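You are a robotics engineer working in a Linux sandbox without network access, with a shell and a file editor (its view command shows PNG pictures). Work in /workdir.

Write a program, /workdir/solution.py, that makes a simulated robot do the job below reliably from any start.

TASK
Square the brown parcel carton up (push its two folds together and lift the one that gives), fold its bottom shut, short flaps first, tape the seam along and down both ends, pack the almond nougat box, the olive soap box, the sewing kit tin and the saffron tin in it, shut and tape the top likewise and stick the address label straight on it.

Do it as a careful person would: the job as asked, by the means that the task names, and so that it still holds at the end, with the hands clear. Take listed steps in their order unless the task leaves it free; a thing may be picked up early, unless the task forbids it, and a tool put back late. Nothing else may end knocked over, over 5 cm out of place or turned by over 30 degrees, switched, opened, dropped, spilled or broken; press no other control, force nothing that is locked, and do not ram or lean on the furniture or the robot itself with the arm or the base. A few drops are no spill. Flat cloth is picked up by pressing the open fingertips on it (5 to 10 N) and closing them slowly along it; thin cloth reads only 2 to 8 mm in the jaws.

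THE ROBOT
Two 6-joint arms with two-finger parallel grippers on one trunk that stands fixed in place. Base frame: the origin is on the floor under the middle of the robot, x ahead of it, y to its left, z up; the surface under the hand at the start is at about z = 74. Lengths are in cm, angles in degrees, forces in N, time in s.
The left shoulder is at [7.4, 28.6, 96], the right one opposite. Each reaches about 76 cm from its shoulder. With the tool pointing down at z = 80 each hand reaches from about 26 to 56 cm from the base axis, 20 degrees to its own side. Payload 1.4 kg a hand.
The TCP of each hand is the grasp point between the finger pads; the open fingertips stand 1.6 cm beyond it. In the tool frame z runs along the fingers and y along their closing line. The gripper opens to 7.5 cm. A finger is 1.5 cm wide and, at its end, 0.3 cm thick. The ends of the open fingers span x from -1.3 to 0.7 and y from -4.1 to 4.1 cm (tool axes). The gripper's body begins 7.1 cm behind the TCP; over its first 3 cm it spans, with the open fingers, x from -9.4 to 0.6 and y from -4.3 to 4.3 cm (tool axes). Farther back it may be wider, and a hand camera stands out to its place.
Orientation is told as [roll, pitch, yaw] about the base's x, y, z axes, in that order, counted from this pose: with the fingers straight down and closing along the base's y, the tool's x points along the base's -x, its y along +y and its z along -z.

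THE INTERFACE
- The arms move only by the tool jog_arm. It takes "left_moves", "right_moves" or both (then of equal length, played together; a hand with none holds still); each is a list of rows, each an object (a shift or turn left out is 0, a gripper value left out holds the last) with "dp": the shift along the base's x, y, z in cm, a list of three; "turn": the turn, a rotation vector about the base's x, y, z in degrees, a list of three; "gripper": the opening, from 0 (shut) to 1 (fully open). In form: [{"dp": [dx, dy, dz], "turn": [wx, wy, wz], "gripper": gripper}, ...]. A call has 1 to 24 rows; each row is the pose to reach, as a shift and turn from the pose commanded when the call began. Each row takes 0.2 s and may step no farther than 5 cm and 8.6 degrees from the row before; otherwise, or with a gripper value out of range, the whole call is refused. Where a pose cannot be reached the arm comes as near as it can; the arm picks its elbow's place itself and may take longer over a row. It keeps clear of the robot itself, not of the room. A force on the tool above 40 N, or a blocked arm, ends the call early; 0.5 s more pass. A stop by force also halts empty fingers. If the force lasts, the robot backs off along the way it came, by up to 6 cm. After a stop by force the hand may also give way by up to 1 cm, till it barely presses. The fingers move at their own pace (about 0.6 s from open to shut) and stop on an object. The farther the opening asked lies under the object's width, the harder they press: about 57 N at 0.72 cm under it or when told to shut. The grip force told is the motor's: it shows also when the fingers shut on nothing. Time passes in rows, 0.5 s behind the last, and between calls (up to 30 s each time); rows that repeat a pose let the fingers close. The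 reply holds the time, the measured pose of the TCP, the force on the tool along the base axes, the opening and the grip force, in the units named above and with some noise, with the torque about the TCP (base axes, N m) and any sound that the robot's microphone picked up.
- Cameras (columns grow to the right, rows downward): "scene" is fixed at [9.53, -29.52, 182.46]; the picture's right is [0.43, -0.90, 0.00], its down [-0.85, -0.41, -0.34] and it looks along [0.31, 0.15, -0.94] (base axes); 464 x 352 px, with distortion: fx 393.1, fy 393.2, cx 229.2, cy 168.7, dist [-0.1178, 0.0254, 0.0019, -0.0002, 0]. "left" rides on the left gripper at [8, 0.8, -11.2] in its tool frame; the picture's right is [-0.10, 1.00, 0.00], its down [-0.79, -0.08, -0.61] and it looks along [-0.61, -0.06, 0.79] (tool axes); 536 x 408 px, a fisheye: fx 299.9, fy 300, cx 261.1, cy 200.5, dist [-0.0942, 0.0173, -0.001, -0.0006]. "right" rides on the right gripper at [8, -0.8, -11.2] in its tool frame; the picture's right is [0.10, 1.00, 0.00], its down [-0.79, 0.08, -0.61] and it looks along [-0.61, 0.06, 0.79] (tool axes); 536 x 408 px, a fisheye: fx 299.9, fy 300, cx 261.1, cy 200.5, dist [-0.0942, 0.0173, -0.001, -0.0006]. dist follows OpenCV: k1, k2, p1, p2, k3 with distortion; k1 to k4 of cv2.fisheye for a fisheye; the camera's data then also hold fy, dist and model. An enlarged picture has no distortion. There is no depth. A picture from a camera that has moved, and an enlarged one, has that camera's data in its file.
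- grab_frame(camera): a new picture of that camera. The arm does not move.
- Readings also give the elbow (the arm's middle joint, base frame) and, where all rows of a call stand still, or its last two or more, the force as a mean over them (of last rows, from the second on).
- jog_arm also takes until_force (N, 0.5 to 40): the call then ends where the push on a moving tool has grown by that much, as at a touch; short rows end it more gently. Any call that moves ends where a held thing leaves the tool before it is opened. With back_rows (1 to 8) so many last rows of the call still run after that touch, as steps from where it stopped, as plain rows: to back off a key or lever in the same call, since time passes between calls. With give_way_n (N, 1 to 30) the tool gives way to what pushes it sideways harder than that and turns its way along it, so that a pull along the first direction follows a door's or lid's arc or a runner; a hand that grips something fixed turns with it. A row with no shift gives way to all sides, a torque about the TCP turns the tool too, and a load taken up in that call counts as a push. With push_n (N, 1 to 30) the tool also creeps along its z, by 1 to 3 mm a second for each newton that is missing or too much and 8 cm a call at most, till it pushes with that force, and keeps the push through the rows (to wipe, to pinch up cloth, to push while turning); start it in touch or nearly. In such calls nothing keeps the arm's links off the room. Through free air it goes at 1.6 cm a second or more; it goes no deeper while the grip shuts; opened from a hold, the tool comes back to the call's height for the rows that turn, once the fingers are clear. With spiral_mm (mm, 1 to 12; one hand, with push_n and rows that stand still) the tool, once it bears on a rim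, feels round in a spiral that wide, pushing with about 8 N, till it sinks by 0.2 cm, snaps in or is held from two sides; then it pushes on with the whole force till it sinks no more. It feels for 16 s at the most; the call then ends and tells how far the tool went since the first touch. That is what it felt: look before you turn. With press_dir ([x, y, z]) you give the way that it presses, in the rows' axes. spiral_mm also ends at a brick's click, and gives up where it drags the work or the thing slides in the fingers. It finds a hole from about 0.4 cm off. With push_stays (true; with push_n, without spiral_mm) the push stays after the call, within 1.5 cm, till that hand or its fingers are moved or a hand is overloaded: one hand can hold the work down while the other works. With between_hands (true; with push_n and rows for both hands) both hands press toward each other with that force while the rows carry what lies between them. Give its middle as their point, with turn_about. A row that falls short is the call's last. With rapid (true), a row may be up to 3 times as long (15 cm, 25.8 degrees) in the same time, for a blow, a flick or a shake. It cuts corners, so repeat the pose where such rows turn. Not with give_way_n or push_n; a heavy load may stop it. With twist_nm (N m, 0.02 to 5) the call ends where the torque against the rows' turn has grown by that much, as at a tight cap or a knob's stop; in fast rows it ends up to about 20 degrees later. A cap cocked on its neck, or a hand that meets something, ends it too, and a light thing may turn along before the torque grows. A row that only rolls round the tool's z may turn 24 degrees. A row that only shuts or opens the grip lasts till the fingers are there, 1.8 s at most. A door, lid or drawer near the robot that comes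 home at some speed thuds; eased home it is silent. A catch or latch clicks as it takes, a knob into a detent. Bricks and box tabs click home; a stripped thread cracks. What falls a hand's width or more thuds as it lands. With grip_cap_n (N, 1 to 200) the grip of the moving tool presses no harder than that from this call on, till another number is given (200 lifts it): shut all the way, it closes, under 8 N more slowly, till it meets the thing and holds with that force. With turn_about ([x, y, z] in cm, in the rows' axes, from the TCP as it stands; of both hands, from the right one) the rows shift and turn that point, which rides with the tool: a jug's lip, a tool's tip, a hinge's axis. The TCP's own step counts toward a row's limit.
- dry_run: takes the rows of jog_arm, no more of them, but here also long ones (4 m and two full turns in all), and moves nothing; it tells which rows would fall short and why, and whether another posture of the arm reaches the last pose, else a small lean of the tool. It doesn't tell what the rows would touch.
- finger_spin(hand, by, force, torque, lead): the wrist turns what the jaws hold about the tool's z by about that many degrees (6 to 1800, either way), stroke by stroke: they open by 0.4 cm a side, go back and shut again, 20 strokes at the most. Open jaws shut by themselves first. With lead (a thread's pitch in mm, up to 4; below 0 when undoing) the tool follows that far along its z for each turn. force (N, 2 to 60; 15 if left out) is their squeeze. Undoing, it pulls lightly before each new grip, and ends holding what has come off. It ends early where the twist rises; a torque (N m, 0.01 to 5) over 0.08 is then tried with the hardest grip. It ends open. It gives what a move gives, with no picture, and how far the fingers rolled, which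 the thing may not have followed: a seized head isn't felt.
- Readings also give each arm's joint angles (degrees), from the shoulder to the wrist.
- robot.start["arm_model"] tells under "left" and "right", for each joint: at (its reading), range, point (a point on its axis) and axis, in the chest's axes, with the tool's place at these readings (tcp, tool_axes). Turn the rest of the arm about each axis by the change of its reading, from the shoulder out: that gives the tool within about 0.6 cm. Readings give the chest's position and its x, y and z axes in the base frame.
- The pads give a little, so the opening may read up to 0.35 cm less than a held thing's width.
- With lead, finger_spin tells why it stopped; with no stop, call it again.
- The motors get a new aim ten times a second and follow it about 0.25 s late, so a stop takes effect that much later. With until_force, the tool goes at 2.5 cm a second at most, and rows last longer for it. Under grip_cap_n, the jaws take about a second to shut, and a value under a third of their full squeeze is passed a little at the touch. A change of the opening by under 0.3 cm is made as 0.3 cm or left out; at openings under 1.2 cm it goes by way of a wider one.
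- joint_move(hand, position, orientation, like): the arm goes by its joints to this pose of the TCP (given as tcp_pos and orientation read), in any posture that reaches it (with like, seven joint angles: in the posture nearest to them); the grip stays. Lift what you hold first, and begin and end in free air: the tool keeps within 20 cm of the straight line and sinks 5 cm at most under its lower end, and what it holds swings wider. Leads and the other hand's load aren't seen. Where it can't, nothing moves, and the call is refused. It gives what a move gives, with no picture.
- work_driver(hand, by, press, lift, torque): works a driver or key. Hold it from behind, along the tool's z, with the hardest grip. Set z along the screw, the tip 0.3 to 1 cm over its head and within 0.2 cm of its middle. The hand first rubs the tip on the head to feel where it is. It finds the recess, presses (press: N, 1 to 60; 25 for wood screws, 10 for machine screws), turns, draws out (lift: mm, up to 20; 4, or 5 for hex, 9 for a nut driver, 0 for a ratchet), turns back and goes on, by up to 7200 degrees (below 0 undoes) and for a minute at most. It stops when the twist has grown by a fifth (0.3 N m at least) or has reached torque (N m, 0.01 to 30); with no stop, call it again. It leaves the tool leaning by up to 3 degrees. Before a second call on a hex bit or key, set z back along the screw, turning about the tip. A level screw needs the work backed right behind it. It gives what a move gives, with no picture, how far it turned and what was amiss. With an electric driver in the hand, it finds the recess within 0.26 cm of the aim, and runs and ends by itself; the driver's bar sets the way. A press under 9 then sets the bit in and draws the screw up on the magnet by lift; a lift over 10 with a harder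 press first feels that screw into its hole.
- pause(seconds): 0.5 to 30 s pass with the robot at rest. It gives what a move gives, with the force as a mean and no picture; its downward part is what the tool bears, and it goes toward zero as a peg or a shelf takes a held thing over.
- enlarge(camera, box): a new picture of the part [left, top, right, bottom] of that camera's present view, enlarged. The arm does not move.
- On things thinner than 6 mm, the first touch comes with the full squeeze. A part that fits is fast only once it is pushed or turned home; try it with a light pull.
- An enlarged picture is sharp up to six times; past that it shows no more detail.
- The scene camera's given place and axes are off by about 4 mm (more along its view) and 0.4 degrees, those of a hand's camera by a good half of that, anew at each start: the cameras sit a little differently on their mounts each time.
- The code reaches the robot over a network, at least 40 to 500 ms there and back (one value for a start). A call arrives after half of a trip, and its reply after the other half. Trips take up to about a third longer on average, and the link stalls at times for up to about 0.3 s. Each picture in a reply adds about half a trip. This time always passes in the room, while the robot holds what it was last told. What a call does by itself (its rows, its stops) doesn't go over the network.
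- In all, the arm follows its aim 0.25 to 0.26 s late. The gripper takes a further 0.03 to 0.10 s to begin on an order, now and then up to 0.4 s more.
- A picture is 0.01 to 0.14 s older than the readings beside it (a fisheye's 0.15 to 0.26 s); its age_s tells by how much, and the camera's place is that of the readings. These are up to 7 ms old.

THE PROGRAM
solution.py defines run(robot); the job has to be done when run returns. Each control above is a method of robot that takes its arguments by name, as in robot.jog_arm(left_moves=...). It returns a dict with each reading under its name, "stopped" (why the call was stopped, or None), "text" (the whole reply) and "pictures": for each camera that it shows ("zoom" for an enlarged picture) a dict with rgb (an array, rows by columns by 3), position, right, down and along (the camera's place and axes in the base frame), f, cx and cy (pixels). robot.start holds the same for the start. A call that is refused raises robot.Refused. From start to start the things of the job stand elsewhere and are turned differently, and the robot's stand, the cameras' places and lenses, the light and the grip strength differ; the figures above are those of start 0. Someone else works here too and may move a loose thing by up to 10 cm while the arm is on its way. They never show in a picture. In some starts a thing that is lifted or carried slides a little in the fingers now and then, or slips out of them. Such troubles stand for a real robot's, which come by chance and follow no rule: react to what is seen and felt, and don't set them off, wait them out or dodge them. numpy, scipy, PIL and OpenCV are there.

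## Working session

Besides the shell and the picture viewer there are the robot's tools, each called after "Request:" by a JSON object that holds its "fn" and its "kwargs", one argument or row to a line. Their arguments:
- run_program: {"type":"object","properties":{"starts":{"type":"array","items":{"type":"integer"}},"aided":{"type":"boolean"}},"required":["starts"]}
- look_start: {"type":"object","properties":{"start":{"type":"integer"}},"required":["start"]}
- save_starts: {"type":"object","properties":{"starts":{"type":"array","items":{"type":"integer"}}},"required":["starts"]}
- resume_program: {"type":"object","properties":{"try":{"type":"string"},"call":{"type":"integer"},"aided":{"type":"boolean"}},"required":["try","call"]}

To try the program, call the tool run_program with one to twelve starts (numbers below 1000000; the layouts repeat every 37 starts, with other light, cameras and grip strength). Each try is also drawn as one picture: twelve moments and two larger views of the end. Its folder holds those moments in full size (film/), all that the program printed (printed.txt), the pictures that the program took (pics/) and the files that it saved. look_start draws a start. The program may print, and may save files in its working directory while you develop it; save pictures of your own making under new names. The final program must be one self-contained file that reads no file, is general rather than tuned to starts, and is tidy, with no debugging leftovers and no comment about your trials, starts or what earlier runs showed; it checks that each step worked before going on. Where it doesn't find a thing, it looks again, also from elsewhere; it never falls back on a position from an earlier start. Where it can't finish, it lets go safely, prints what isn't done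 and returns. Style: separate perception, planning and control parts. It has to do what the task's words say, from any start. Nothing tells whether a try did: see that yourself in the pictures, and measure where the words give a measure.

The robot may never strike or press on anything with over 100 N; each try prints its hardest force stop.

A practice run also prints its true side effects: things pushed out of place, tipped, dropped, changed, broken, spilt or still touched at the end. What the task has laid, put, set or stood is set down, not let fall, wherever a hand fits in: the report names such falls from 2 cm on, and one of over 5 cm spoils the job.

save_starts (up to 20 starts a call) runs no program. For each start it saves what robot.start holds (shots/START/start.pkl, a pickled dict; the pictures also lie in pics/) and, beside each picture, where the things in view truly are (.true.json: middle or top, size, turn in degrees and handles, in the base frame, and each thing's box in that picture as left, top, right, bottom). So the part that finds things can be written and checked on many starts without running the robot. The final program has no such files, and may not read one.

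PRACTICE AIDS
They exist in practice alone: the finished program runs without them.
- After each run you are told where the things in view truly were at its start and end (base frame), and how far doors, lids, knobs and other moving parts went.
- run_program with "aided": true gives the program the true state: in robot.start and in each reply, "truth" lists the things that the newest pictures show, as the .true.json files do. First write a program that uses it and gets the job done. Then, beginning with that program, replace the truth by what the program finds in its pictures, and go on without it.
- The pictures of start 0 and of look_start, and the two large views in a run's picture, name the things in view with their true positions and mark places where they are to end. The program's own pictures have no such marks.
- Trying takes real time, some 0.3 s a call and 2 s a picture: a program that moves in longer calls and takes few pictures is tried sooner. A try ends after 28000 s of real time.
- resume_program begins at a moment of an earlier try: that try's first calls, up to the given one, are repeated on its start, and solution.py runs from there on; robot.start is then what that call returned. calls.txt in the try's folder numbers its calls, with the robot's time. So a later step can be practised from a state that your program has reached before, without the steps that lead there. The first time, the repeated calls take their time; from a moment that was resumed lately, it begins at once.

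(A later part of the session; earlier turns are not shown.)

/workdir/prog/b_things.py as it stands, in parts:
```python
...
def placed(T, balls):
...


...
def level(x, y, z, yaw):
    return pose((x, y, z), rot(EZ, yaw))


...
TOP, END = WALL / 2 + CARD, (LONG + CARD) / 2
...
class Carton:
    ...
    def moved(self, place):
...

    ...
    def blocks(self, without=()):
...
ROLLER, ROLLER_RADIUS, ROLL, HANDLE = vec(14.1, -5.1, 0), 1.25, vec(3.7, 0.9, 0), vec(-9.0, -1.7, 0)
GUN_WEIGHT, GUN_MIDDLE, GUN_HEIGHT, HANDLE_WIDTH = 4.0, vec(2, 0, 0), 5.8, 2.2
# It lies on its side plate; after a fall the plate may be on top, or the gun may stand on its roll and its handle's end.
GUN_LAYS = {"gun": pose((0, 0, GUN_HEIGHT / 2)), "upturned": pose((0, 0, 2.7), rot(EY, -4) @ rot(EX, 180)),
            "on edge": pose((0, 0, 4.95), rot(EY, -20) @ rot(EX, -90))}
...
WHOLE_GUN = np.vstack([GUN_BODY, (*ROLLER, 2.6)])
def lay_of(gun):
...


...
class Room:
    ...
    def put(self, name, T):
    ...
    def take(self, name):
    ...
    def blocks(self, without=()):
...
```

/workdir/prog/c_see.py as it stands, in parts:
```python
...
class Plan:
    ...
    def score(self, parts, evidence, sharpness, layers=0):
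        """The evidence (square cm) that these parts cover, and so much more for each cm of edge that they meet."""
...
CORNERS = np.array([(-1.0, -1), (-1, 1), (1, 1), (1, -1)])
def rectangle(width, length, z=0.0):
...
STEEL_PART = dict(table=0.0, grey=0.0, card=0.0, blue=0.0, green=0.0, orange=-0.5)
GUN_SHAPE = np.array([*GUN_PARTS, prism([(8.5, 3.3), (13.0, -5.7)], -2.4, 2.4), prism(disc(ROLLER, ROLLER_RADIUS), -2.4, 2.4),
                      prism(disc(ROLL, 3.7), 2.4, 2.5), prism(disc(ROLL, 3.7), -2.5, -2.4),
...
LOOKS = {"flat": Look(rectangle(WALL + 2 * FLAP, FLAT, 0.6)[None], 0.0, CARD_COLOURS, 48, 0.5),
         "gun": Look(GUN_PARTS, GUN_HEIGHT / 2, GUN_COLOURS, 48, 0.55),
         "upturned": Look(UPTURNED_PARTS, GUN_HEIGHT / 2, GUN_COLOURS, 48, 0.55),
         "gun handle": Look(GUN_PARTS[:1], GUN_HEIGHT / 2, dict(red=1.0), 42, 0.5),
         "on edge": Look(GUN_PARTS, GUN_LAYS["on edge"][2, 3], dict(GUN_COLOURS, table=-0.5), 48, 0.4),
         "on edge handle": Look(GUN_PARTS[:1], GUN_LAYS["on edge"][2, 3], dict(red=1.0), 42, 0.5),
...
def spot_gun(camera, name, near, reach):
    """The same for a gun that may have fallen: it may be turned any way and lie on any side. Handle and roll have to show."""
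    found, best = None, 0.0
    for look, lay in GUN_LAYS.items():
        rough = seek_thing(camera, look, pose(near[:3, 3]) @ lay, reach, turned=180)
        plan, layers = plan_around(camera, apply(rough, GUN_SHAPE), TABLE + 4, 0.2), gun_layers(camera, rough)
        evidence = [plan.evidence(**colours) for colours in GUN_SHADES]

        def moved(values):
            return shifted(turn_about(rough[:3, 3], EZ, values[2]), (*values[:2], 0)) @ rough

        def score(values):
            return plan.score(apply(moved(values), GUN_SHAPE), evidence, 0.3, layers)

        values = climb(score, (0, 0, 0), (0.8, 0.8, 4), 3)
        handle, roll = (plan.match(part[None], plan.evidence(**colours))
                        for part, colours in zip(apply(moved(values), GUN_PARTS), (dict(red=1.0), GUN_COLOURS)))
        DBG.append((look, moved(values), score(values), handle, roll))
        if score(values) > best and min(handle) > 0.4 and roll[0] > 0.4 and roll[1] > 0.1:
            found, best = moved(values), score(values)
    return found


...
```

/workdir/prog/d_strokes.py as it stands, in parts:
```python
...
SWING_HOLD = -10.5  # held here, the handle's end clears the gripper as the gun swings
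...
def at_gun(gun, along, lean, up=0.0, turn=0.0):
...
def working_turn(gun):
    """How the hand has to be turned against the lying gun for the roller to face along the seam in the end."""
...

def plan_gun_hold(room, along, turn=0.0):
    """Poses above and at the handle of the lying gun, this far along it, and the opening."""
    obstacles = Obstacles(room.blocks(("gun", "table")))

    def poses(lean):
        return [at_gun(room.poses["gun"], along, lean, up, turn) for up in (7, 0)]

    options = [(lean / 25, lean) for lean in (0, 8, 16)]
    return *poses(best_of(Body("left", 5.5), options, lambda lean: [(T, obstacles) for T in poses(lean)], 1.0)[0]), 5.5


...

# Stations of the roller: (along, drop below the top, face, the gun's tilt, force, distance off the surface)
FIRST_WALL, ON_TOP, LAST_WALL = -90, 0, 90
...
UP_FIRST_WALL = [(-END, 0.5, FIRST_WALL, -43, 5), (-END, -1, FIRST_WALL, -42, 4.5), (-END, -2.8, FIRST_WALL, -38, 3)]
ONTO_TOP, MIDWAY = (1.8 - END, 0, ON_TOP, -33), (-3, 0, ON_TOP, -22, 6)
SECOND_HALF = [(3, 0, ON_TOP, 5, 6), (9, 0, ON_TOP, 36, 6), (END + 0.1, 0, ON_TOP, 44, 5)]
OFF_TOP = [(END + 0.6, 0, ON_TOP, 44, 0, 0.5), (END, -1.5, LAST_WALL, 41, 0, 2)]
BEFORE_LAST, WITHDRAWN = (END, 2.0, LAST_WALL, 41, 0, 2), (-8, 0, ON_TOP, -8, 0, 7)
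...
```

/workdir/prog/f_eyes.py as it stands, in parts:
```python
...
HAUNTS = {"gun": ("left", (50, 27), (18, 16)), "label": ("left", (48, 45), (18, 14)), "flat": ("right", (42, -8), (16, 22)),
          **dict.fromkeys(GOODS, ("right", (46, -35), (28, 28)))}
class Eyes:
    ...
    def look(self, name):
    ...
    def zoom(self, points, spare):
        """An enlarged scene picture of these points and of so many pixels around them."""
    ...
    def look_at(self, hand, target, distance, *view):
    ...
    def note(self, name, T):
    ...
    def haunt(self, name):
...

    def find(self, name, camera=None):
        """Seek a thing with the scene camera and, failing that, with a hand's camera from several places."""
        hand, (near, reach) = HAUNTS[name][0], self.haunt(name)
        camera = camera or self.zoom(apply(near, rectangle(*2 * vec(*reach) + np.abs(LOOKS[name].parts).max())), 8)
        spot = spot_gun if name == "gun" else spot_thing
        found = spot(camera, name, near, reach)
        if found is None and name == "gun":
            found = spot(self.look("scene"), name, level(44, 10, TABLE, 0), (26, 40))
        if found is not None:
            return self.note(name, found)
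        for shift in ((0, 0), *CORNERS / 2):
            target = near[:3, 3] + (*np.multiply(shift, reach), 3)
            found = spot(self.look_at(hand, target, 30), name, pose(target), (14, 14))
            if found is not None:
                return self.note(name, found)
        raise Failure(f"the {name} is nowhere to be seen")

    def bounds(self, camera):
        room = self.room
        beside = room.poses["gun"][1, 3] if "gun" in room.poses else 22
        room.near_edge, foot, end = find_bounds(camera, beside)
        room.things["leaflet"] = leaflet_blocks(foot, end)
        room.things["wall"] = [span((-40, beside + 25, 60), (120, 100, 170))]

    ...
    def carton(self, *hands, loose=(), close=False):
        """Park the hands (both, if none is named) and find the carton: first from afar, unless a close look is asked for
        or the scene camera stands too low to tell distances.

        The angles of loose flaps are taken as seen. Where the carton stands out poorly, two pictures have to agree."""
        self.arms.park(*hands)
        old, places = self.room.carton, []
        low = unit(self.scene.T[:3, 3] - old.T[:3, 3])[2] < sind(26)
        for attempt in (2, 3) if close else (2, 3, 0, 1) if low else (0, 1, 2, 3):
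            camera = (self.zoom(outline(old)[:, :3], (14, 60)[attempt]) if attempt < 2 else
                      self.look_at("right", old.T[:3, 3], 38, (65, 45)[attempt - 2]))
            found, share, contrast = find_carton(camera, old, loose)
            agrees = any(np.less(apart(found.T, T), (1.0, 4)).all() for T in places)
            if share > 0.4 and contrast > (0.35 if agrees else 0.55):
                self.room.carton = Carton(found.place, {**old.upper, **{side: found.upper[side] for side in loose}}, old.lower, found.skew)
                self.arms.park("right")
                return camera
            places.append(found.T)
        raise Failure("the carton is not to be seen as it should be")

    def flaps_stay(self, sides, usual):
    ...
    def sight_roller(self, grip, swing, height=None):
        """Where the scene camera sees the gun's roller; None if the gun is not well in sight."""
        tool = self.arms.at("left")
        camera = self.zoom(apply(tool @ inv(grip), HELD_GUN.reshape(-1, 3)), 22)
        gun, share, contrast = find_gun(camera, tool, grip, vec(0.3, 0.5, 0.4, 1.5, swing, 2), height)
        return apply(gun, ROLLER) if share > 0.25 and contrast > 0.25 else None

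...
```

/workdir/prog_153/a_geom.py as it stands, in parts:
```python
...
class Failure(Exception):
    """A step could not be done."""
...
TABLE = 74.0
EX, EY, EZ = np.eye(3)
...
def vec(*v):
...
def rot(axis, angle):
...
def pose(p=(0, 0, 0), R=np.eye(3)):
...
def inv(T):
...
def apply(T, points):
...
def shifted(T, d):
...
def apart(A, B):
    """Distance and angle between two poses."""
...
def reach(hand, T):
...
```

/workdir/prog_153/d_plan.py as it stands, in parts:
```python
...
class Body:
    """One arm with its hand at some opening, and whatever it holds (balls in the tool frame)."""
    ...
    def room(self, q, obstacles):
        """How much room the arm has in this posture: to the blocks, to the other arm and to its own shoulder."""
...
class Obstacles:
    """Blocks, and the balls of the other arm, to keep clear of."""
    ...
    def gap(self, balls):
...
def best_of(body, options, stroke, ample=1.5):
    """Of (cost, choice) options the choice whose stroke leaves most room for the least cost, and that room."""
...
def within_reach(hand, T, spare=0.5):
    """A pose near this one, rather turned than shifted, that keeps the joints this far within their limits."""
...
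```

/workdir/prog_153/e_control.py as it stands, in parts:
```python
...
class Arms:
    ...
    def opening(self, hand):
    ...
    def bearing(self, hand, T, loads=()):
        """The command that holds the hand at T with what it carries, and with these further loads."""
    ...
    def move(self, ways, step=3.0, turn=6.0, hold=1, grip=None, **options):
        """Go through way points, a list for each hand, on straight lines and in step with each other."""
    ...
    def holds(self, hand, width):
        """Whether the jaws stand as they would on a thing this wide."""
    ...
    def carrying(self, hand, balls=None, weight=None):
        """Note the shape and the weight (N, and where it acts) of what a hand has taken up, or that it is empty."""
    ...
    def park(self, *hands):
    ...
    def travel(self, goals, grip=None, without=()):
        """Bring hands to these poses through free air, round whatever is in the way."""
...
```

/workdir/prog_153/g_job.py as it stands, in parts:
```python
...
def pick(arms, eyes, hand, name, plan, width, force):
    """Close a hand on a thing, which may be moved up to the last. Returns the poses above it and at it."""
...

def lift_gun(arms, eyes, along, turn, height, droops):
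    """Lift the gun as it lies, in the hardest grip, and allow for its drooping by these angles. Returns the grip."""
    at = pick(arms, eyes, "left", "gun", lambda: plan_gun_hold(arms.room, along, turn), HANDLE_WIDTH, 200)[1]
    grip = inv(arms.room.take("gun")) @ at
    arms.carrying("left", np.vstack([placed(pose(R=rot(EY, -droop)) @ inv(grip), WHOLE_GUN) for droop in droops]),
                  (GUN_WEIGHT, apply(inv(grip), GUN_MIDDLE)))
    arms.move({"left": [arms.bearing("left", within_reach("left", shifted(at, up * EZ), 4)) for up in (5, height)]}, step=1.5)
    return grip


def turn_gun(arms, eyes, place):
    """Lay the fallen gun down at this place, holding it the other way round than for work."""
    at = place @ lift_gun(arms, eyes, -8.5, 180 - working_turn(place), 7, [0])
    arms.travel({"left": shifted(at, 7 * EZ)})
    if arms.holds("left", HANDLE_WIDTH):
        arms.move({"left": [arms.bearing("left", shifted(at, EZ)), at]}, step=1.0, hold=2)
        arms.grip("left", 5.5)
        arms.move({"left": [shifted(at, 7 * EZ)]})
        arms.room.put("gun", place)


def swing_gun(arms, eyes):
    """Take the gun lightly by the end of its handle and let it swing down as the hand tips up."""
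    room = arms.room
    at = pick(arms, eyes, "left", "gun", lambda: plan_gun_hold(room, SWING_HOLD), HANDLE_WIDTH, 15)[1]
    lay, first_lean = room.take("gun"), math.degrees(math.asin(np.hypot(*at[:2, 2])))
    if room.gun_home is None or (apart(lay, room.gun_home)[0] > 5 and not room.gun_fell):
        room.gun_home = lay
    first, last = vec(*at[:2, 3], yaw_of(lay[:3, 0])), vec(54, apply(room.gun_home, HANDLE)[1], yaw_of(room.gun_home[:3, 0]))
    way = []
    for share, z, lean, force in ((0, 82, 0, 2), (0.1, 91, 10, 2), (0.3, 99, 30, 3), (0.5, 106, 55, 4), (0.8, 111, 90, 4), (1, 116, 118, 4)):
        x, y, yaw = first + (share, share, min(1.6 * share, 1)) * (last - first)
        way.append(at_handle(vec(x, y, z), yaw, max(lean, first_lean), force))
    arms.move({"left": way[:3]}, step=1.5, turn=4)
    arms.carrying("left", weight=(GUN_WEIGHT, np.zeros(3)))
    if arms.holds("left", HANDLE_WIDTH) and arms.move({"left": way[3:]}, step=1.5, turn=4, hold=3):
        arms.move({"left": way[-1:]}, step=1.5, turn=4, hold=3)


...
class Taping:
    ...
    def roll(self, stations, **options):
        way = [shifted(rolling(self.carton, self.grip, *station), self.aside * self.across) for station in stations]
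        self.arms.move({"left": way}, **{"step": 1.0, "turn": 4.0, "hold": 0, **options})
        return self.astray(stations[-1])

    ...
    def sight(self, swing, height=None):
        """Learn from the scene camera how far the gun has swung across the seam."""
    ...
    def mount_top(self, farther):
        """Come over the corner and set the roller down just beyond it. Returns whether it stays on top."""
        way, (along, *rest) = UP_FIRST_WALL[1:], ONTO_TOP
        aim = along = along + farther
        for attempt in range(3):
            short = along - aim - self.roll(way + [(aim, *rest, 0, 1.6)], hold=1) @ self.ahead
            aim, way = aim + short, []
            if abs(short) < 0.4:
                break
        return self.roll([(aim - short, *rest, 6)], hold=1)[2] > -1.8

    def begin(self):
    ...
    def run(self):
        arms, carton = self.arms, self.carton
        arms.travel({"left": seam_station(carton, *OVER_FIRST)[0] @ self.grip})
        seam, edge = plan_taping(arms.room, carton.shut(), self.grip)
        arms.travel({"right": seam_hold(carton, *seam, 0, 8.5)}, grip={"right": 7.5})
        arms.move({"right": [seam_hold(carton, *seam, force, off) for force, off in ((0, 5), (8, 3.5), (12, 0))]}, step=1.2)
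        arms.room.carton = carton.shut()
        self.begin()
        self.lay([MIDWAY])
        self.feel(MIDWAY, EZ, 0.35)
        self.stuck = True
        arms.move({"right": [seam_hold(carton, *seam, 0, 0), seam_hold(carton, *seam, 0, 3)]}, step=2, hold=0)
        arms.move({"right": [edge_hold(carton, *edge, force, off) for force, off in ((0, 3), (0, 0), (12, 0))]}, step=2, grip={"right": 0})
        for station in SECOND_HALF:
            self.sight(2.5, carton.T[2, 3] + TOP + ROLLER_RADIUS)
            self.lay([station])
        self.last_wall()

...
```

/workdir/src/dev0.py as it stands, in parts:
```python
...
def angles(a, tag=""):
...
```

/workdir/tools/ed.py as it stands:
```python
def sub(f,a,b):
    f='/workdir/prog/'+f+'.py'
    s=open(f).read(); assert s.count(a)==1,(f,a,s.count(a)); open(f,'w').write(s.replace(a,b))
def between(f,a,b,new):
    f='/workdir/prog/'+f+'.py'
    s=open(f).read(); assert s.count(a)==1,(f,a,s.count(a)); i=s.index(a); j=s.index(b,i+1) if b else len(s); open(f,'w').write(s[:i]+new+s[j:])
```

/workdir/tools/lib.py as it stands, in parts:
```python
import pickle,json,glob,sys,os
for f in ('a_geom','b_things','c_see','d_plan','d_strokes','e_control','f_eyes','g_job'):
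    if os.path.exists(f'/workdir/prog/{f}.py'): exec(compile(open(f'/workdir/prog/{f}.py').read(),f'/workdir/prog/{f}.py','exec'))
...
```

```bash
cd /workdir; for s in 3 71; do echo "--- $s"; tail -22 runs/153_start$s/log.txt | cut -c1-200; done; python3 tools/tr.py 153_start71 425 434 l 2>&1 | cut -c1-200
```

```text
--- 3
  [146] carton fold_bottom [43.7, 3.6, -49.9, 90.0] moved [-0.0, -0.1, -0.8] err [-0.1, 0.2, 0.2] corner 89/88.6 tilt 90 dz -0.1 {'near': 23, 'left': 94, 'right': 98, 'far': 25} 
  [155] carton fold_long_flaps [43.7, 3.7, -49.5, 90.0] moved [0.0, 0.1, 0.5] err [-0.2, 0.3, 0.5] corner 90/89.0 tilt 90 dz -0.1 {'near': 53, 'left': 94, 'right': 98, 'far': 53} 
  [155] flaps_stay (('near', 'far'), 53) True
== 3 tape the bottom [155] t491
  [157] close_look gun [59.1, 31.8] -3 err [0.2, 0.6, 0.0] 0
  [159] close_look gun [59.4, 31.7] -3 err [0.5, 0.5, 0.0] 0
  STOP 162 take_gun/swing_gun stopped in row 24 (left hand): the held thing left the tool; the commanded pose is now the measured one
  [171] find gun [52.0, 44.9] -22 err [2.8, 3.6, -2.0] 12
  [173] carton tape_seam [43.7, 3.7, -49.5, 90.0] moved [0.0, 0.0, 0.0] err [-0.2, 0.3, 0.5] corner 89/89.0 tilt 90 dz -0.1 {'near': 53, 'left': 94, 'right': 98, 'far': 53} 
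  [175] close_look gun UNSEEN
  [181] find gun [51.1, 45.2] -24 err [1.9, 3.9, -2.0] 11
  [184] close_look gun UNSEEN
  [186] close_look gun [51.0, 44.1] -31 err [1.7, 2.8, -2.0] 4
  [192] close_look gun [51.4, 45.1] -24 err [1.4, 2.6, -2.0] 4
  [194] close_look gun [51.4, 45.0] -27 err [1.4, 2.5, -2.0] 1
  [199] close_look gun [51.6, 45.2] -27 err [1.5, 2.5, -2.0] 2
  [201] close_look gun [51.6, 45.2] -28 err [1.5, 2.5, -2.0] 1
  [206] close_look gun [52.0, 45.5] -27 err [1.7, 2.6, -2.0] 4
  [208] close_look gun [51.8, 45.4] -30 err [1.5, 2.5, -2.0] 1
  [213] close_look gun [52.0, 45.5] -31 err [1.4, 2.5, -2.0] 0
  [215] close_look gun [52.0, 45.6] -28 err [1.4, 2.5, -2.0] 2
FAILED 218 Failure('the gun does not come into the hand') pick:2487 < swing_gun:2529 < take_gun:2555 < tape_seam:2741 < run:3087
--- 71
  [382] flaps_stay (('near', 'far'), 53) True
  [389] carton settle [39.1, 6.2, -44.8, 90.0] moved [-0.9, 0.2, -1.8] err [-0.4, -0.0, -0.6] corner 90/90 tilt 90 dz -0.5 {'near': 53, 'left': 89, 'far': 53, 'right': 102} {}
== 10 tape the top [389] t1212
  [391] close_look gun [38.1, 27.4] -2 err [0.2, 0.2, 0.0] 0
  [393] close_look gun [38.2, 27.7] -2 err [0.3, 0.4, 0.0] 0
  STOP 396 take_gun/swing_gun stopped in row 7 (left hand): the held thing left the tool; the commanded pose is now the measured one
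  [403] find gun [14.9, 25.8] -174 err [-15.9, -1.2, -2.0] -167
  [404] carton tape_seam [39.1, 6.2, -45.1, 90.0] moved [0.0, -0.0, -0.3] err [-0.4, -0.1, -0.9] corner 90/90 tilt 90 dz -0.5 {'near': 53, 'left': 89, 'right': 102, 'far': 53} {}
  [406] close_look gun UNSEEN
  [409] find gun [14.9, 25.8] -174 err [-15.9, -1.2, -2.0] -167
  [411] close_look gun UNSEEN
  STOP 412 lift_gun/pick stopped in row 6 (left hand): the force on the tool changed by as much as was asked; the commanded pose now li
  [413] close_look gun [17.0, 24.6] -177 err [-13.4, -2.0, -2.0] -176
  [416] close_look gun UNSEEN
  [419] find gun [15.1, 24.7] -172 err [-15.4, -2.0, -2.0] -170
  [422] close_look gun [15.2, 25.1] 180 err [-15.3, -1.6, -2.0] -178
  [424] close_look gun [14.8, 25.4] 176 err [-15.7, -1.3, -2.0] 178
  STOP 425 lift_gun/pick stopped in row 6 (left hand): the force on the tool changed by as much as was asked; the commanded pose now li
  [426] close_look gun [16.3, 25.3] -178 err [-14.8, -1.5, -2.0] -176
  [429] close_look gun UNSEEN
  [442] find RAISED
FAILED 442 Failure('the gun is nowhere to be seen') find:1929 < outer:3027 < hover:2466 < pick:2475 < lift_gun:2507 < turn_gun:2517 < take_gun:2549 < tape_seam:2741 < run:3087
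[425] t1292 pick | l tip 24.2,26.8,77.2 cmd 24.2,26.8,77.2 z(0.0,0.0,-1.0) F 0,0,-0 o5.48
[427] t1294 pick | l tip 23.4,26.3,82.3 cmd 23.6,26.5,82.3 z(-0.0,-0.0,-1.0) F 0,-0,-2 o5.48
[428] t1296 travel | l tip 24.8,27.1,82.3 cmd 25.0,27.3,82.3 z(0.0,-0.0,-1.0) F -2,-1,-1 o5.48
[430] t1299 travel | l tip 25.0,28.6,106.4 cmd 25.1,29.0,106.8 z(0.5,-0.0,-0.9) F 0,-1,-3 o5.48
[433] t1306 travel | l tip 46.8,27.0,92.7 cmd 47.1,27.2,92.5 z(0.1,-0.0,-1.0) F -3,0,-2 o7.48
```

```bash
cd /workdir; cat > /tmp/e1.py <<'EOF'
exec(open('/workdir/tools/ed.py').read())
sub('c_see','''        DBG.append((look, moved(values), score(values), handle, roll))\n''','')
sub('f_eyes','HELD_GUN','GUN_SHAPE')
between('f_eyes','    def find(self, name, camera=None):','    def bounds','''    def find(self, name, camera=None):
        """Seek a thing with the scene camera and, failing that, with a hand's camera from several places."""
        hand, (near, reach) = HAUNTS[name][0], self.haunt(name)
        camera = camera or self.zoom(apply(near, rectangle(*2 * vec(*reach) + np.abs(LOOKS[name].parts).max())), 8)
        spot = spot_gun if name == "gun" and self.room.gun_home is not None else spot_thing
        found = spot(camera, name, near, reach)
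        if found is None and spot is spot_gun:
            found = spot(self.look("scene"), name, level(44, 10, TABLE, 0), (26, 40))
        if found is not None:
            return self.note(name, found)
        for shift in ((0, 0), *CORNERS / 2, *CORNERS * (1, 0.7)):
            target = near[:3, 3] + (*np.multiply(shift, reach), 3)
            found = spot(self.look_at(hand, target, 30 + 6 * (name == "gun")), name, pose(target), (14, 14))
            if found is not None:
                return self.note(name, found)
        raise Failure(f"the {name} is nowhere to be seen")

''')
sub('b_things','GUN_WEIGHT, GUN_MIDDLE, GUN_HEIGHT, HANDLE_WIDTH = 4.0, vec(2, 0, 0), 5.8, 2.2','GUN_WEIGHT, GUN_MIDDLE, GUN_HEIGHT, HANDLE_WIDTH, HANDLE_HEIGHT = 4.0, vec(2, 0, 0), 5.8, 2.2, 3.0')
between('d_strokes','def plan_gun_hold','# Stations of the roller','''def plan_gun_hold(room, along, turn=0.0, liked=0.0):
    """Poses above and at the handle of the lying gun, this far along it and leaning about as liked, and the opening."""
    obstacles = Obstacles(room.blocks(("gun", "table")))

    def poses(lean):
        return [at_gun(room.poses["gun"], along, lean, up, turn) for up in (7, 0)]

    options = [(abs(lean - liked) / 25, lean) for lean in (0, 8, 16)]
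    return *poses(best_of(Body("left", 5.5), options, lambda lean: [(T, obstacles) for T in poses(lean)], 1.0)[0]), 5.5


def free_gun_places(room, lay, yaws):
    """Poses in which the gun could lie on its own side of the table."""
    obstacles = Obstacles(room.blocks(("gun", "table")))
    places = [level(x, y, TABLE, yaw) @ GUN_LAYS[lay] for x in np.arange(room.near_edge + 9, 58, 3)
              for y in np.arange(room.poses["label"][1, 3] - 6, 10, -3) for yaw in yaws]
    return [T for T in places if obstacles.gap(placed(T, WHOLE_GUN)) > 1.2]


def plan_gun_turn(room):
    """None if the hand can take the gun as it has to; else a free place near by where it can take it either way round."""
    gun, obstacles = room.poses["gun"], Obstacles(room.blocks(("gun", "table")))
    if reach("left", at_gun(gun, SWING_HOLD, 0, 0, working_turn(gun))) > 2:
        return None
    options = [(np.dot(apart(gun, T), (1, 0.1)) / 20, T)
               for T in free_gun_places(room, lay_of(gun), [yaw for yaw in range(-120, 121, 12) if abs(yaw) > 40])]
    place, spare = best_of(Body("left", 5.5), options, lambda T: [(at_gun(T, SWING_HOLD, 0, up, turn), obstacles)
                                                                  for up in (0, 7) for turn in (0, 180)], 2.0)
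    if spare < 0:
        raise Failure("there is no room to turn the fallen tape gun")
    return place


TIPPED = pose((0, 4.2, 2.3), rot(EY, -17) @ rot(EX, -55))  # let go like this, the gun sinks onto its side plate


def plan_gun_tipping(room, grip):
    """A free place for the gun that is held on edge, near its own, and the TCP poses above it, at it and drawn back."""
    obstacles = Obstacles(room.blocks(("gun", "table")))
    places = [shifted(room.gun_home, -aside * EY) for aside in (0, 1.5, 3)] + free_gun_places(room, "gun", range(-180, 180, 20))

    def poses(place):
        at = place @ TIPPED @ grip
        return [shifted(at, 6 * EZ), at, at @ pose((0, 0, -7))]

    options = [(np.dot(apart(room.gun_home, T), (1, 0.1)) / 12, T) for T in places if obstacles.gap(placed(T @ TIPPED, WHOLE_GUN)) > 0.5]
    place, spare = best_of(Body("left", 6.5), options, lambda T: [(each, obstacles) for each in poses(T)], 1.5)
    if spare < 0:
        raise Failure("there is no room to tip the fallen tape gun over")
    return place, poses(place)


''')
between('g_job','def lift_gun','def turn_gun','''def lift_gun(arms, eyes, along, turn, height, droops, width=HANDLE_WIDTH, lean=0.0):
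    """Lift the gun as it lies, in the hardest grip, and allow for its drooping by these angles. Returns the grip."""
    at = pick(arms, eyes, "left", "gun", lambda: plan_gun_hold(arms.room, along, turn, lean), width, 200)[1]
    grip = inv(arms.room.take("gun")) @ at
    arms.carrying("left", np.vstack([placed(pose(R=rot(EY, -droop)) @ inv(grip), WHOLE_GUN) for droop in droops]),
                  (GUN_WEIGHT, apply(inv(grip), GUN_MIDDLE)))
    arms.move({"left": [arms.bearing("left", within_reach("left", shifted(at, up * EZ), 4)) for up in (5, height)]}, step=1.5)
    return grip


def tip_gun(arms, eyes):
    """Carry the gun that has come to stand on edge to a free place and tip it over onto its side plate."""
    turn = 180 * (reach("left", at_gun(arms.room.poses["gun"], -7, 0)) < 0)
    grip = lift_gun(arms, eyes, -7, turn, 6, [0], HANDLE_HEIGHT, 16 * (not turn))
    place, (above, at, back) = plan_gun_tipping(arms.room, grip)
    arms.travel({"left": above})
    if arms.holds("left", HANDLE_HEIGHT):
        arms.move({"left": [arms.bearing("left", shifted(at, EZ)), at]}, step=1.0, hold=2)
        arms.grip("left", 6.5)
        arms.move({"left": [back]}, step=1.0)
        arms.room.put("gun", place)


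''')
sub('g_job','''    if room.gun_home is None or (apart(lay, room.gun_home)[0] > 5 and not room.gun_fell):
''','''    if not room.gun_fell and (room.gun_home is None or apart(lay, room.gun_home)[0] > 5):
''')
sub('g_job','''    arms.park("right")
    place = plan_gun_turn(arms.room)
''','''    arms.park("right")
    if lay_of(arms.room.poses["gun"]) == "on edge":
        return tip_gun(arms, eyes)
    place = plan_gun_turn(arms.room)
''')
EOF
python3 /tmp/e1.py; grep -n "CORNERS =" prog/*.py; grep -n "gun_home" prog/*.py | cut -c1-160
```

```text
prog/c_see.py:220:CORNERS = np.array([(-1.0, -1), (-1, 1), (1, 1), (1, -1)])
prog/b_things.py:128:        self.gun_home, self.gun_fell = None, False
prog/d_strokes.py:345:    places = [shifted(room.gun_home, -aside * EY) for aside in (0, 1.5, 3)] + free_gun_places(room, "gun", range(-180, 180, 20))
prog/d_strokes.py:351:    options = [(np.dot(apart(room.gun_home, T), (1, 0.1)) / 12, T) for T in places if obstacles.gap(placed(T @ TIPPED, WHOLE_GUN)) > 0.5]
prog/f_eyes.py:63:        spot = spot_gun if name == "gun" and self.room.gun_home is not None else spot_thing
prog/g_job.py:420:    if not room.gun_fell and (room.gun_home is None or apart(lay, room.gun_home)[0] > 5):
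prog/g_job.py:421:        room.gun_home = lay
prog/g_job.py:422:    first, last = vec(*at[:2, 3], yaw_of(lay[:3, 0])), vec(54, apply(room.gun_home, HANDLE)[1], yaw_of(room.gun_home[:3, 0]))
prog/g_job.py:460:    home = shifted(arms.room.gun_home, (-0.7, 0.7, 0))  # the nose skids a little as the gun comes down
prog/g_job.py:489:    arms.room.put("gun", arms.room.gun_home)
prog/g_job.py:611:    room.gun_fell = np.greater(apart(eyes.find("gun"), room.gun_home), (5, 25)).any()
```

```bash
cd /workdir; cat > /tmp/e2.py <<'EOF'
exec(open('/workdir/tools/ed.py').read())
sub('f_eyes','*CORNERS / 2, *CORNERS * (1, 0.7))','*CORNERS / 2)')
sub('f_eyes','self.look_at(hand, target, 30 + 6 * (name == "gun"))','self.look_at(hand, target, 38 if name == "gun" else 30)')
sub('g_job','''    if not room.gun_fell and (room.gun_home is None or apart(lay, room.gun_home)[0] > 5):
''','''    if room.gun_home is None or (apart(lay, room.gun_home)[0] > 5 and not room.gun_fell):
''')
sub('g_job','''    """Lay the fallen gun down at this place, holding it the other way round than for work."""
''','''    """Lay the fallen gun down at this place, holding it the other way round than for work."""
    if arms.room.gun_home is None:
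        arms.room.gun_home = place
''')
# taping
sub('d_strokes','ONTO_TOP, MIDWAY = (1.8 - END,','ONTO_TOP, MIDWAY = (2.05 - END,')
sub('d_strokes','SECOND_HALF = [(3, 0, ON_TOP, 5, 6), (9, 0, ON_TOP, 36, 6), (END + 0.1, 0, ON_TOP, 44, 5)]','SECOND_HALF = [(3, 0, ON_TOP, 5, 6), (9, 0, ON_TOP, 33, 6.5), (END + 0.1, 0, ON_TOP, 39, 6)]\nDRIFTS = (0.6, 0.7, 0.0)  # how far the roller tends off the seam on its way to each of these')
sub('d_strokes','OFF_TOP = [(END + 0.6, 0, ON_TOP, 44, 0, 0.5)','OFF_TOP = [(END + 0.6, 0, ON_TOP, 41, 0, 0.5)')
sub('g_job','''        for station in SECOND_HALF:
            self.sight(2.5, carton.T[2, 3] + TOP + ROLLER_RADIUS)
''','''        for station, drift in zip(SECOND_HALF, DRIFTS):
            self.sight(2.5, carton.T[2, 3] + TOP + ROLLER_RADIUS)
            self.aside += drift
''')
sub('g_job','''        self.arms.move({"left": way}, **{"step": 1.0, "turn": 4.0, "hold": 0, **options})
''','''        options = {"step": 1.0, "turn": 4.0, "hold": 0, **options}
        if "out of reach" in (self.arms.move({"left": way}, **options) or ""):
            self.arms.move({"left": way[1:] or way}, **options)
''')
sub('g_job','''            short = along - aim - self.roll(way + [(aim, *rest, 0, 1.6)], hold=1) @ self.ahead
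            aim, way = aim + short, []
            if abs(short) < 0.4:
                break
        return self.roll([(aim - short, *rest, 6)], hold=1)[2] > -1.8
''','''            over = self.roll(way + [(aim, *rest, 0, 1.6)], hold=1) @ self.ahead
            short = along - aim - over
            aim, way = aim + short, []
            if abs(short) < 0.4:
                break
        sunk = self.roll([(aim - short, *rest, 6)], hold=1)
        return sunk[2] > -1.8 and sunk @ self.ahead > over - 1.6
''')
EOF
python3 /tmp/e2.py; sed -n 1,60p /dev/null; python3 tools/tr.py 153_start10 95 135 2>&1 | cut -c1-230 | tail -45; tail -25 runs/153_start10/log.txt | cut -c1-220
```

```text
[95] t257 twist_in | l tip 35.0,-0.9,96.6 cmd 34.7,-1.0,96.0 z(-0.3,-0.6,-0.7) F -2,-1,0 o0.26 | r tip 18.7,-50.9,104.8 cmd 18.6,-50.9,104.8 z(0.3,-0.4,-0.9) F 1,-1,1 o3.48
[96] t259 twist_in | l tip 33.9,-2.0,97.6 cmd 34.0,-2.0,97.5 z(-0.2,-0.5,-0.9) F 2,-2,2 o0.26 | r tip 18.7,-50.9,104.8 cmd 18.6,-50.9,104.8 z(0.3,-0.4,-0.9) F 1,-1,1 o3.48
[97] t261 twist_in | l tip 34.0,-2.0,97.6 cmd 34.0,-2.0,97.5 z(-0.2,-0.5,-0.9) F 1,-1,1 o2.47 | r tip 18.7,-50.9,104.8 cmd 18.6,-50.9,104.8 z(0.3,-0.4,-0.9) F 1,-0,1 o3.48
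[98] t262 twist_in | l tip 34.8,0.9,102.9 cmd 34.9,0.9,102.7 z(-0.2,-0.5,-0.9) F -3,1,-2 o2.47 | r tip 18.7,-50.9,104.8 cmd 18.6,-50.9,104.8 z(0.3,-0.4,-0.9) F 1,-1,0 o3.48
[100] t270 travel | l tip 17.9,44.8,104.8 cmd 17.7,45.0,104.8 z(0.3,0.4,-0.9) F 0,0,2 o2.47 | r tip 18.7,-50.9,104.8 cmd 18.6,-50.9,104.8 z(0.3,-0.4,-0.9) F 1,-1,0 o3.48
[102] t276 travel | l tip 49.4,13.9,104.2 cmd 48.6,13.8,103.8 z(0.3,-0.3,-0.9) F 7,-2,4 o4.47 | r tip 18.7,-50.9,104.8 cmd 18.6,-50.9,104.8 z(0.3,-0.4,-0.9) F 1,-0,0 o3.48
[103] t277 true_up | l tip 48.8,13.6,103.6 cmd 48.6,13.8,103.8 z(0.2,-0.3,-0.9) F 6,-2,3 o4.47 | r tip 18.7,-50.9,104.8 cmd 18.6,-50.9,104.8 z(0.3,-0.4,-0.9) F 1,-0,1 o3.48
[104] t279 twist_in | l tip 49.3,12.3,97.4 cmd 50.0,12.3,98.2 z(0.2,-0.2,-1.0) F 3,-1,3 o4.47 | r tip 18.7,-50.9,104.8 cmd 18.6,-50.9,104.8 z(0.3,-0.4,-0.9) F 1,-0,-0 o3.48
[105] t281 twist_in | l tip 49.3,12.4,97.5 cmd 50.0,12.3,98.2 z(0.2,-0.2,-0.9) F -1,2,0 o0.26 | r tip 18.7,-50.9,104.8 cmd 18.6,-50.9,104.8 z(0.3,-0.4,-0.9) F 0,-1,0 o3.48
[106] t286 twist_in | l tip 46.5,9.8,95.9 cmd 46.8,10.1,95.9 z(0.7,0.2,-0.7) F 2,-0,1 o0.26 | r tip 18.7,-50.9,104.8 cmd 18.6,-50.9,104.8 z(0.3,-0.4,-0.9) F -0,0,-0 o3.48
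[107] t288 twist_in | l tip 47.3,10.6,97.3 cmd 48.1,10.6,97.6 z(0.5,0.0,-0.9) F 3,-3,1 o0.26 | r tip 18.7,-50.9,104.8 cmd 18.6,-50.9,104.8 z(0.3,-0.4,-0.9) F 1,-0,0 o3.48
[108] t290 twist_in | l tip 47.3,10.6,97.3 cmd 48.1,10.6,97.6 z(0.5,0.0,-0.9) F -1,0,0 o2.44 | r tip 18.7,-50.9,104.8 cmd 18.6,-50.9,104.8 z(0.3,-0.4,-0.9) F 0,0,0 o3.48
[109] t291 twist_in | l tip 44.1,10.4,101.8 cmd 44.8,10.4,102.6 z(0.5,0.0,-0.9) F -3,3,-3 o2.44 | r tip 18.7,-50.9,104.8 cmd 18.6,-50.9,104.8 z(0.3,-0.4,-0.9) F 0,0,0 o3.48
[111] t299 travel | l tip 17.2,45.0,104.6 cmd 17.7,45.0,104.8 z(0.3,0.4,-0.9) F 2,-1,-1 o2.44 | r tip 18.7,-50.9,104.8 cmd 18.6,-50.9,104.8 z(0.3,-0.4,-0.9) F 1,-0,0 o3.48
[114] t314 travel | l tip 50.0,10.8,99.5 cmd 50.5,10.7,99.9 z(0.0,-0.8,-0.6) F -2,-1,-1 o0.0 | r tip 31.5,-6.6,99.1 cmd 31.4,-6.4,99.1 z(0.5,0.5,-0.7) F -0,0,1 o0.0
[115] t317 break_crea | l tip 48.1,8.7,96.3 cmd 47.3,8.2,96.3 z(-0.1,-0.8,-0.6) F -0,2,-1 o0.0 | r tip 35.9,-2.4,95.4 cmd 36.7,-1.7,95.4 z(0.5,0.4,-0.8) F -5,-4,2 o0.0
[116] t319 break_crea | l tip 48.7,9.1,96.4 cmd 49.1,9.0,97.0 z(-0.0,-0.8,-0.6) F 2,0,1 o0.0 | r tip 33.6,-4.6,98.9 cmd 33.4,-4.7,98.9 z(0.5,0.5,-0.7) F 2,2,0 o0.0
[117] t324 break_crea | l tip 44.4,5.9,96.2 cmd 43.5,5.8,95.4 z(-0.2,-0.6,-0.7) F 1,2,3 o0.0 | r tip 33.7,-4.4,96.0 cmd 33.8,-4.3,95.8 z(0.5,0.5,-0.7) F -2,-2,2 o0.0
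[118] t326 break_crea | l tip 48.1,8.5,99.7 cmd 48.8,8.7,100.2 z(-0.0,-0.8,-0.6) F 2,0,1 o0.0 | r tip 33.5,-4.6,96.1 cmd 33.1,-4.9,95.7 z(0.5,0.5,-0.7) F 1,0,1 o0.0
[120] t335 bend | l tip 46.0,8.7,86.6 cmd 47.8,9.8,87.0 z(-0.0,-0.3,-1.0) F 1,-2,2 o0.0 | r tip 33.8,-4.3,87.1 cmd 32.0,-6.0,86.2 z(0.1,0.1,-1.0) F 2,1,1 o0.0
[122] t347 let_go | l tip 44.1,5.6,98.5 cmd 44.8,5.6,98.8 z(-0.2,-0.6,-0.8) F -4,0,-3 o0.0 | r tip 37.5,-1.0,98.6 cmd 37.5,-1.0,99.0 z(0.5,0.5,-0.7) F 0,-0,-0 o0.0
[125] t361 travel | l tip 17.3,44.8,104.5 cmd 17.7,45.0,104.8 z(0.3,0.4,-0.9) F 1,0,1 o0.0 | r tip 18.8,-51.0,104.8 cmd 18.6,-50.9,104.8 z(0.3,-0.4,-0.9) F 1,-1,1 o0.0
[128] t375 travel | l tip 17.3,44.8,104.4 cmd 17.7,45.0,104.8 z(0.3,0.4,-0.9) F 0,0,0 o0.0 | r tip 45.2,-5.4,103.4 cmd 45.2,-5.5,103.2 z(0.3,0.2,-0.9) F -7,-3,-5 o4.45
[129] t376 twist_in | l tip 17.3,44.7,104.4 cmd 17.7,45.0,104.8 z(0.3,0.4,-0.9) F 1,0,1 o0.0 | r tip 46.7,-4.1,97.4 cmd 46.7,-4.1,97.5 z(0.2,0.2,-0.9) F 8,4,3 o4.45
[130] t378 twist_in | l tip 17.3,44.7,104.4 cmd 17.7,45.0,104.8 z(0.3,0.4,-0.9) F 1,-0,0 o0.0 | r tip 46.7,-4.2,97.3 cmd 46.7,-4.1,97.5 z(0.2,0.2,-0.9) F -0,-0,0 o0.26
[131] t384 twist_in | l tip 17.3,44.7,104.4 cmd 17.7,45.0,104.8 z(0.3,0.4,-0.9) F -0,0,1 o0.0 | r tip 44.1,-1.6,95.9 cmd 44.1,-1.9,95.0 z(0.7,-0.3,-0.6) F 0,-1,3 o0.26
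[132] t386 twist_in | l tip 17.3,44.8,104.4 cmd 17.7,45.0,104.8 z(0.3,0.4,-0.9) F 1,0,1 o0.0 | r tip 45.2,-2.5,96.7 cmd 45.1,-2.4,96.9 z(0.6,-0.1,-0.8) F -0,-0,1 o0.26
[133] t388 twist_in | l tip 17.3,44.8,104.4 cmd 17.7,45.0,104.8 z(0.3,0.4,-0.9) F 1,0,2 o0.0 | r tip 45.2,-2.4,97.0 cmd 45.1,-2.4,96.9 z(0.6,-0.1,-0.8) F 1,2,0 o2.47
[134] t389 twist_in | l tip 17.2,44.7,104.4 cmd 17.7,45.0,104.8 z(0.3,0.4,-0.9) F -0,1,1 o0.0 | r tip 41.9,-1.8,101.3 cmd 41.7,-1.7,101.8 z(0.6,-0.1,-0.8) F -0,0,-2 o2.47
  [254] carton turn_over [39.4, 6.2, -47.2, 90.0] moved [-1.1, 0.7, 0.3] err [-0.2, 0.8, 0.6] corner 90/90 tilt 90 dz -0.5 {'near': 1} {}
  [261] carton settle [41.9, 4.0, -45.8, 90.0] moved [-0.1, 0.0, 0.1] err [-0.2, 0.7, 1.6] corner 90/90 tilt 90 dz -0.5 {'near': 1} {}
== 5 pack the almond nougat box [261] t788
  [263] close_look nougat [34.5, -35.2] 76 err [-0.0, -0.3, 0.0] 0
  [265] close_look nougat [34.5, -35.2] 76 err [-0.0, -0.3, 0.0] 0
  [273] packed True [('nougat', [-4.4, 1.8, -3.4], 0)]
== 6 pack the olive soap box [273] t820
  [276] close_look soap [29.9, -21.8] 83 err [-0.2, -0.3, 0.0] 0
  [278] close_look soap UNSEEN
  [286] packed True [('nougat', [-4.4, 1.8, -3.4], 0), ('soap', [4.1, 0.8, -3.1], 3)]
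== 7 pack the sewing kit tin [286] t852
  [290] close_look kit [45.3, -25.4] -87 err [0.0, -0.3, 0.0] -1
  [292] close_look kit [45.2, -25.6] -86 err [-0.1, -0.5, 0.0] 0
  [301] packed True [('nougat', [-4.4, 1.8, -3.4], 0), ('soap', [4.1, 0.8, -3.1], 3), ('kit', [-4.0, 2.5, -0.9], 0)]
== 8 pack the saffron tin [301] t887
  [304] close_look tin [55.6, -37.2] -64 err [0.0, -0.4, 0.0] 1
  [306] close_look tin [55.5, -37.4] -64 err [-0.1, -0.6, 0.0] 1
  [313] packed True [('nougat', [-4.4, 1.8, -3.4], 0), ('soap', [4.1, 0.8, -3.1], 3), ('kit', [-4.0, 2.5, -0.9], 0), ('tin', [3.7, 1.9, -0.1], 3)]
== 9 fold the top shut [313] t918
  [316] carton fold_top [41.6, 4.4, -47.6, 90.0] moved [-0.3, 0.3, -1.8] err [-0.2, 0.7, 0.2] corner 90/90 tilt 90 dz -0.5 {'near': 1} {}
  [326] carton start_short_flaps [44.1, 5.7, -49.0, 90.0] moved [2.5, 1.3, -1.4] err [0.0, 0.4, 1.3] corner 90/90 tilt 90 dz -0.5 {'near': 1} {}
  [337] carton start_short_flaps [44.8, 6.7, -51.0, 90.0] moved [0.8, 1.0, -2.0] err [0.1, 0.5, 0.9] corner 90/90 tilt 90 dz -0.5 {'near': 1} {}
  [348] carton start_short_flaps [46.2, 8.1, -51.7, 90.0] moved [1.4, 1.3, -0.8] err [-0.2, 0.4, 0.6] corner 90/90 tilt 90 dz -0.5 {'near': 1} {}
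  [358] carton start_short_flaps [47.1, 9.1, -54.0, 90.0] moved [0.9, 1.0, -2.2] err [0.1, 0.5, 0.8] corner 90/90 tilt 90 dz -0.5 {'near': 1} {}
FAILED 358 Failure('the right flap slips from the fingers') twist_in:2399 < start_short_flaps:2404 < fold_top:2435 < run:3087
```

```bash
cd /workdir; python3 tools/tr.py 153_start10 318 348 l 2>&1 | cut -c1-130; grep -n "'far'\|'near'" runs/153_start10/log.txt | cut -c1-220 | tail -16; ls runs/153_start10 | head; ls runs/153_start10/pics 2>/dev/null | tail -20 | tr '\n' ' '
```

```text
[318] t934 travel | l tip 31.0,-2.2,95.9 cmd 31.1,-2.2,95.9 z(0.1,-0.1,-1.0) F 0,0,-0 o4.45
[319] t935 twist_in | l tip 31.3,-2.8,90.3 cmd 31.4,-2.6,89.9 z(0.1,-0.1,-1.0) F 4,-4,2 o4.45
[320] t937 twist_in | l tip 31.4,-2.6,90.2 cmd 31.4,-2.6,89.9 z(0.1,-0.1,-1.0) F 2,-1,3 o0.26
[321] t943 twist_in | l tip 33.0,-0.8,91.6 cmd 34.1,0.0,87.9 z(-0.5,-0.5,-0.7) F -8,-2,14 o1.9
[322] t945 twist_in | l tip 33.6,-0.6,90.2 cmd 33.3,-0.9,89.3 z(-0.2,-0.4,-0.9) F -1,-2,5 o1.07
[323] t946 twist_in | l tip 33.2,-1.0,90.0 cmd 33.3,-0.9,89.3 z(-0.3,-0.4,-0.9) F -3,0,1 o2.47
[324] t948 twist_in | l tip 34.8,1.3,94.6 cmd 34.9,1.3,94.6 z(-0.3,-0.4,-0.9) F -3,2,-1 o2.47
[325] t953 travel | l tip 17.7,44.8,104.7 cmd 17.7,45.0,104.8 z(0.3,0.4,-0.9) F -1,1,3 o2.47
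[328] t962 travel | l tip 33.4,-0.6,95.0 cmd 33.4,-0.6,94.9 z(0.1,-0.1,-1.0) F -2,1,-1 o4.47
[329] t964 twist_in | l tip 33.7,-1.1,89.3 cmd 33.8,-1.0,88.9 z(0.1,-0.1,-1.0) F -0,1,2 o4.47
[330] t966 twist_in | l tip 33.8,-0.9,89.1 cmd 33.8,-1.0,88.9 z(0.1,-0.1,-1.0) F -0,0,1 o0.26
[331] t971 twist_in | l tip 35.1,0.5,91.7 cmd 35.9,1.1,87.1 z(-0.4,-0.5,-0.7) F -9,-2,16 o2.18
[332] t973 twist_in | l tip 34.7,0.2,90.3 cmd 35.3,0.3,88.4 z(-0.3,-0.3,-0.9) F -5,-1,8 o1.22
[333] t975 twist_in | l tip 34.5,-0.1,89.5 cmd 35.3,0.3,88.4 z(-0.3,-0.4,-0.9) F -2,0,2 o2.52
[334] t976 twist_in | l tip 36.7,2.3,93.8 cmd 37.0,2.5,93.7 z(-0.3,-0.4,-0.9) F -4,1,-1 o2.52
[336] t983 travel | l tip 17.6,44.9,104.8 cmd 17.7,45.0,104.8 z(0.3,0.4,-0.9) F 2,0,3 o2.52
[339] t992 travel | l tip 33.8,0.7,95.0 cmd 34.0,0.8,94.9 z(0.1,-0.1,-1.0) F -2,3,0 o4.5
[340] t994 twist_in | l tip 34.1,0.3,89.2 cmd 34.3,0.4,88.9 z(0.1,-0.1,-1.0) F 1,-1,2 o4.5
[341] t996 twist_in | l tip 34.2,0.3,89.1 cmd 34.3,0.4,88.9 z(0.1,-0.1,-1.0) F 1,-2,2 o0.26
[342] t1001 twist_in | l tip 35.5,1.7,91.6 cmd 36.6,2.3,87.1 z(-0.5,-0.5,-0.7) F -9,-2,15 o2.16
[343] t1003 twist_in | l tip 36.1,2.0,89.7 cmd 35.9,1.6,88.4 z(-0.2,-0.3,-0.9) F -1,-3,8 o1.17
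[344] t1005 twist_in | l tip 35.7,1.7,88.6 cmd 35.9,1.6,88.4 z(-0.3,-0.3,-0.9) F 0,-0,2 o2.47
[345] t1006 twist_in | l tip 37.4,3.5,93.8 cmd 37.6,3.7,93.7 z(-0.3,-0.4,-0.9) F -3,2,-1 o2.47
[347] t1013 travel | l tip 17.7,44.9,104.8 cmd 17.7,45.0,104.8 z(0.3,0.4,-0.9) F -0,1,2 o2.47
19:  [90] carton fold_bottom [42.2, 3.3, -49.0, 90.0] moved [0.1, 0.3, 0.0] err [-0.2, -0.0, 0.5] corner 90/90 tilt 90 dz -0.2 {'near': 1} 
20:  [101] carton fold_bottom [41.8, 3.2, -48.0, 90.0] moved [-0.4, -0.1, 1.0] err [-0.2, 0.1, 0.7] corner 90/90 tilt 90 dz -0.2 {'near': 1} 
21:  [112] carton fold_bottom [41.0, 2.4, -47.4, 90.0] moved [-0.8, -0.8, 0.6] err [-0.2, 0.2, 1.3] corner 89/90 tilt 90 dz -0.2 {'near': 1} 
22:  [126] carton fold_bottom [40.2, 1.8, -47.1, 90.0] moved [-0.8, -0.6, 0.3] err [-0.3, -0.0, 0.4] corner 89/90 tilt 90 dz -0.2 {'near': 1} 
24:  [137] carton fold_bottom [40.0, 2.1, -46.6, 90.0] moved [-0.2, 0.2, 0.5] err [-0.4, -0.0, 0.4] corner 88/90 tilt 90 dz -0.2 {'near': 1} 
25:  [148] carton fold_bottom [40.0, 2.3, -46.9, 90.0] moved [0.0, 0.2, -0.3] err [-0.4, -0.2, 0.1] corner 88/90 tilt 90 dz -0.2 {'near': 24} 
26:  [157] carton fold_long_flaps [39.8, 2.4, -46.9, 90.0] moved [-0.2, 0.1, 0.0] err [-0.6, -0.2, 0.1] corner 88/90 tilt 90 dz -0.2 {'near': 53} 
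27:  [157] flaps_stay (('near', 'far'), 53) True
47:  [230] carton turn_over [44.2, 3.1, -21.6, 0.0] moved [0.4, 0.5, 2.6] err [-0.7, 0.5, 0.0] corner 90/90 tilt 0 dz -0.0 {'left': 0, 'far': 1} {}
52:  [254] carton turn_over [39.4, 6.2, -47.2, 90.0] moved [-1.1, 0.7, 0.3] err [-0.2, 0.8, 0.6] corner 90/90 tilt 90 dz -0.5 {'near': 1} {}
53:  [261] carton settle [41.9, 4.0, -45.8, 90.0] moved [-0.1, 0.0, 0.1] err [-0.2, 0.7, 1.6] corner 90/90 tilt 90 dz -0.5 {'near': 1} {}
71:  [316] carton fold_top [41.6, 4.4, -47.6, 90.0] moved [-0.3, 0.3, -1.8] err [-0.2, 0.7, 0.2] corner 90/90 tilt 90 dz -0.5 {'near': 1} {}
72:  [326] carton start_short_flaps [44.1, 5.7, -49.0, 90.0] moved [2.5, 1.3, -1.4] err [0.0, 0.4, 1.3] corner 90/90 tilt 90 dz -0.5 {'near': 1} {}
73:  [337] carton start_short_flaps [44.8, 6.7, -51.0, 90.0] moved [0.8, 1.0, -2.0] err [0.1, 0.5, 0.9] corner 90/90 tilt 90 dz -0.5 {'near': 1} {}
74:  [348] carton start_short_flaps [46.2, 8.1, -51.7, 90.0] moved [1.4, 1.3, -0.8] err [-0.2, 0.4, 0.6] corner 90/90 tilt 90 dz -0.5 {'near': 1} {}
75:  [358] carton start_short_flaps [47.1, 9.1, -54.0, 90.0] moved [0.9, 1.0, -2.2] err [0.1, 0.5, 0.8] corner 90/90 tilt 90 dz -0.5 {'near': 1} {}
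calls.txt
film
film.png
log.txt
pics
printed.txt
snaps.pkl
solution.py
trace.pkl
views.pkl
340_right.json 340_right.png 350_right.json 350_right.png 353_right.json 353_right.png 355_right.json 355_right.png 362_right.json 362_right.png 366_zoom.json 366_zoom.png 376_zoom.json 376_zoom.png 388_zoom.json 388_zoom.png 399_zoom.json 399_zoom.png 410_zoom.json 410_zoom.png 
```

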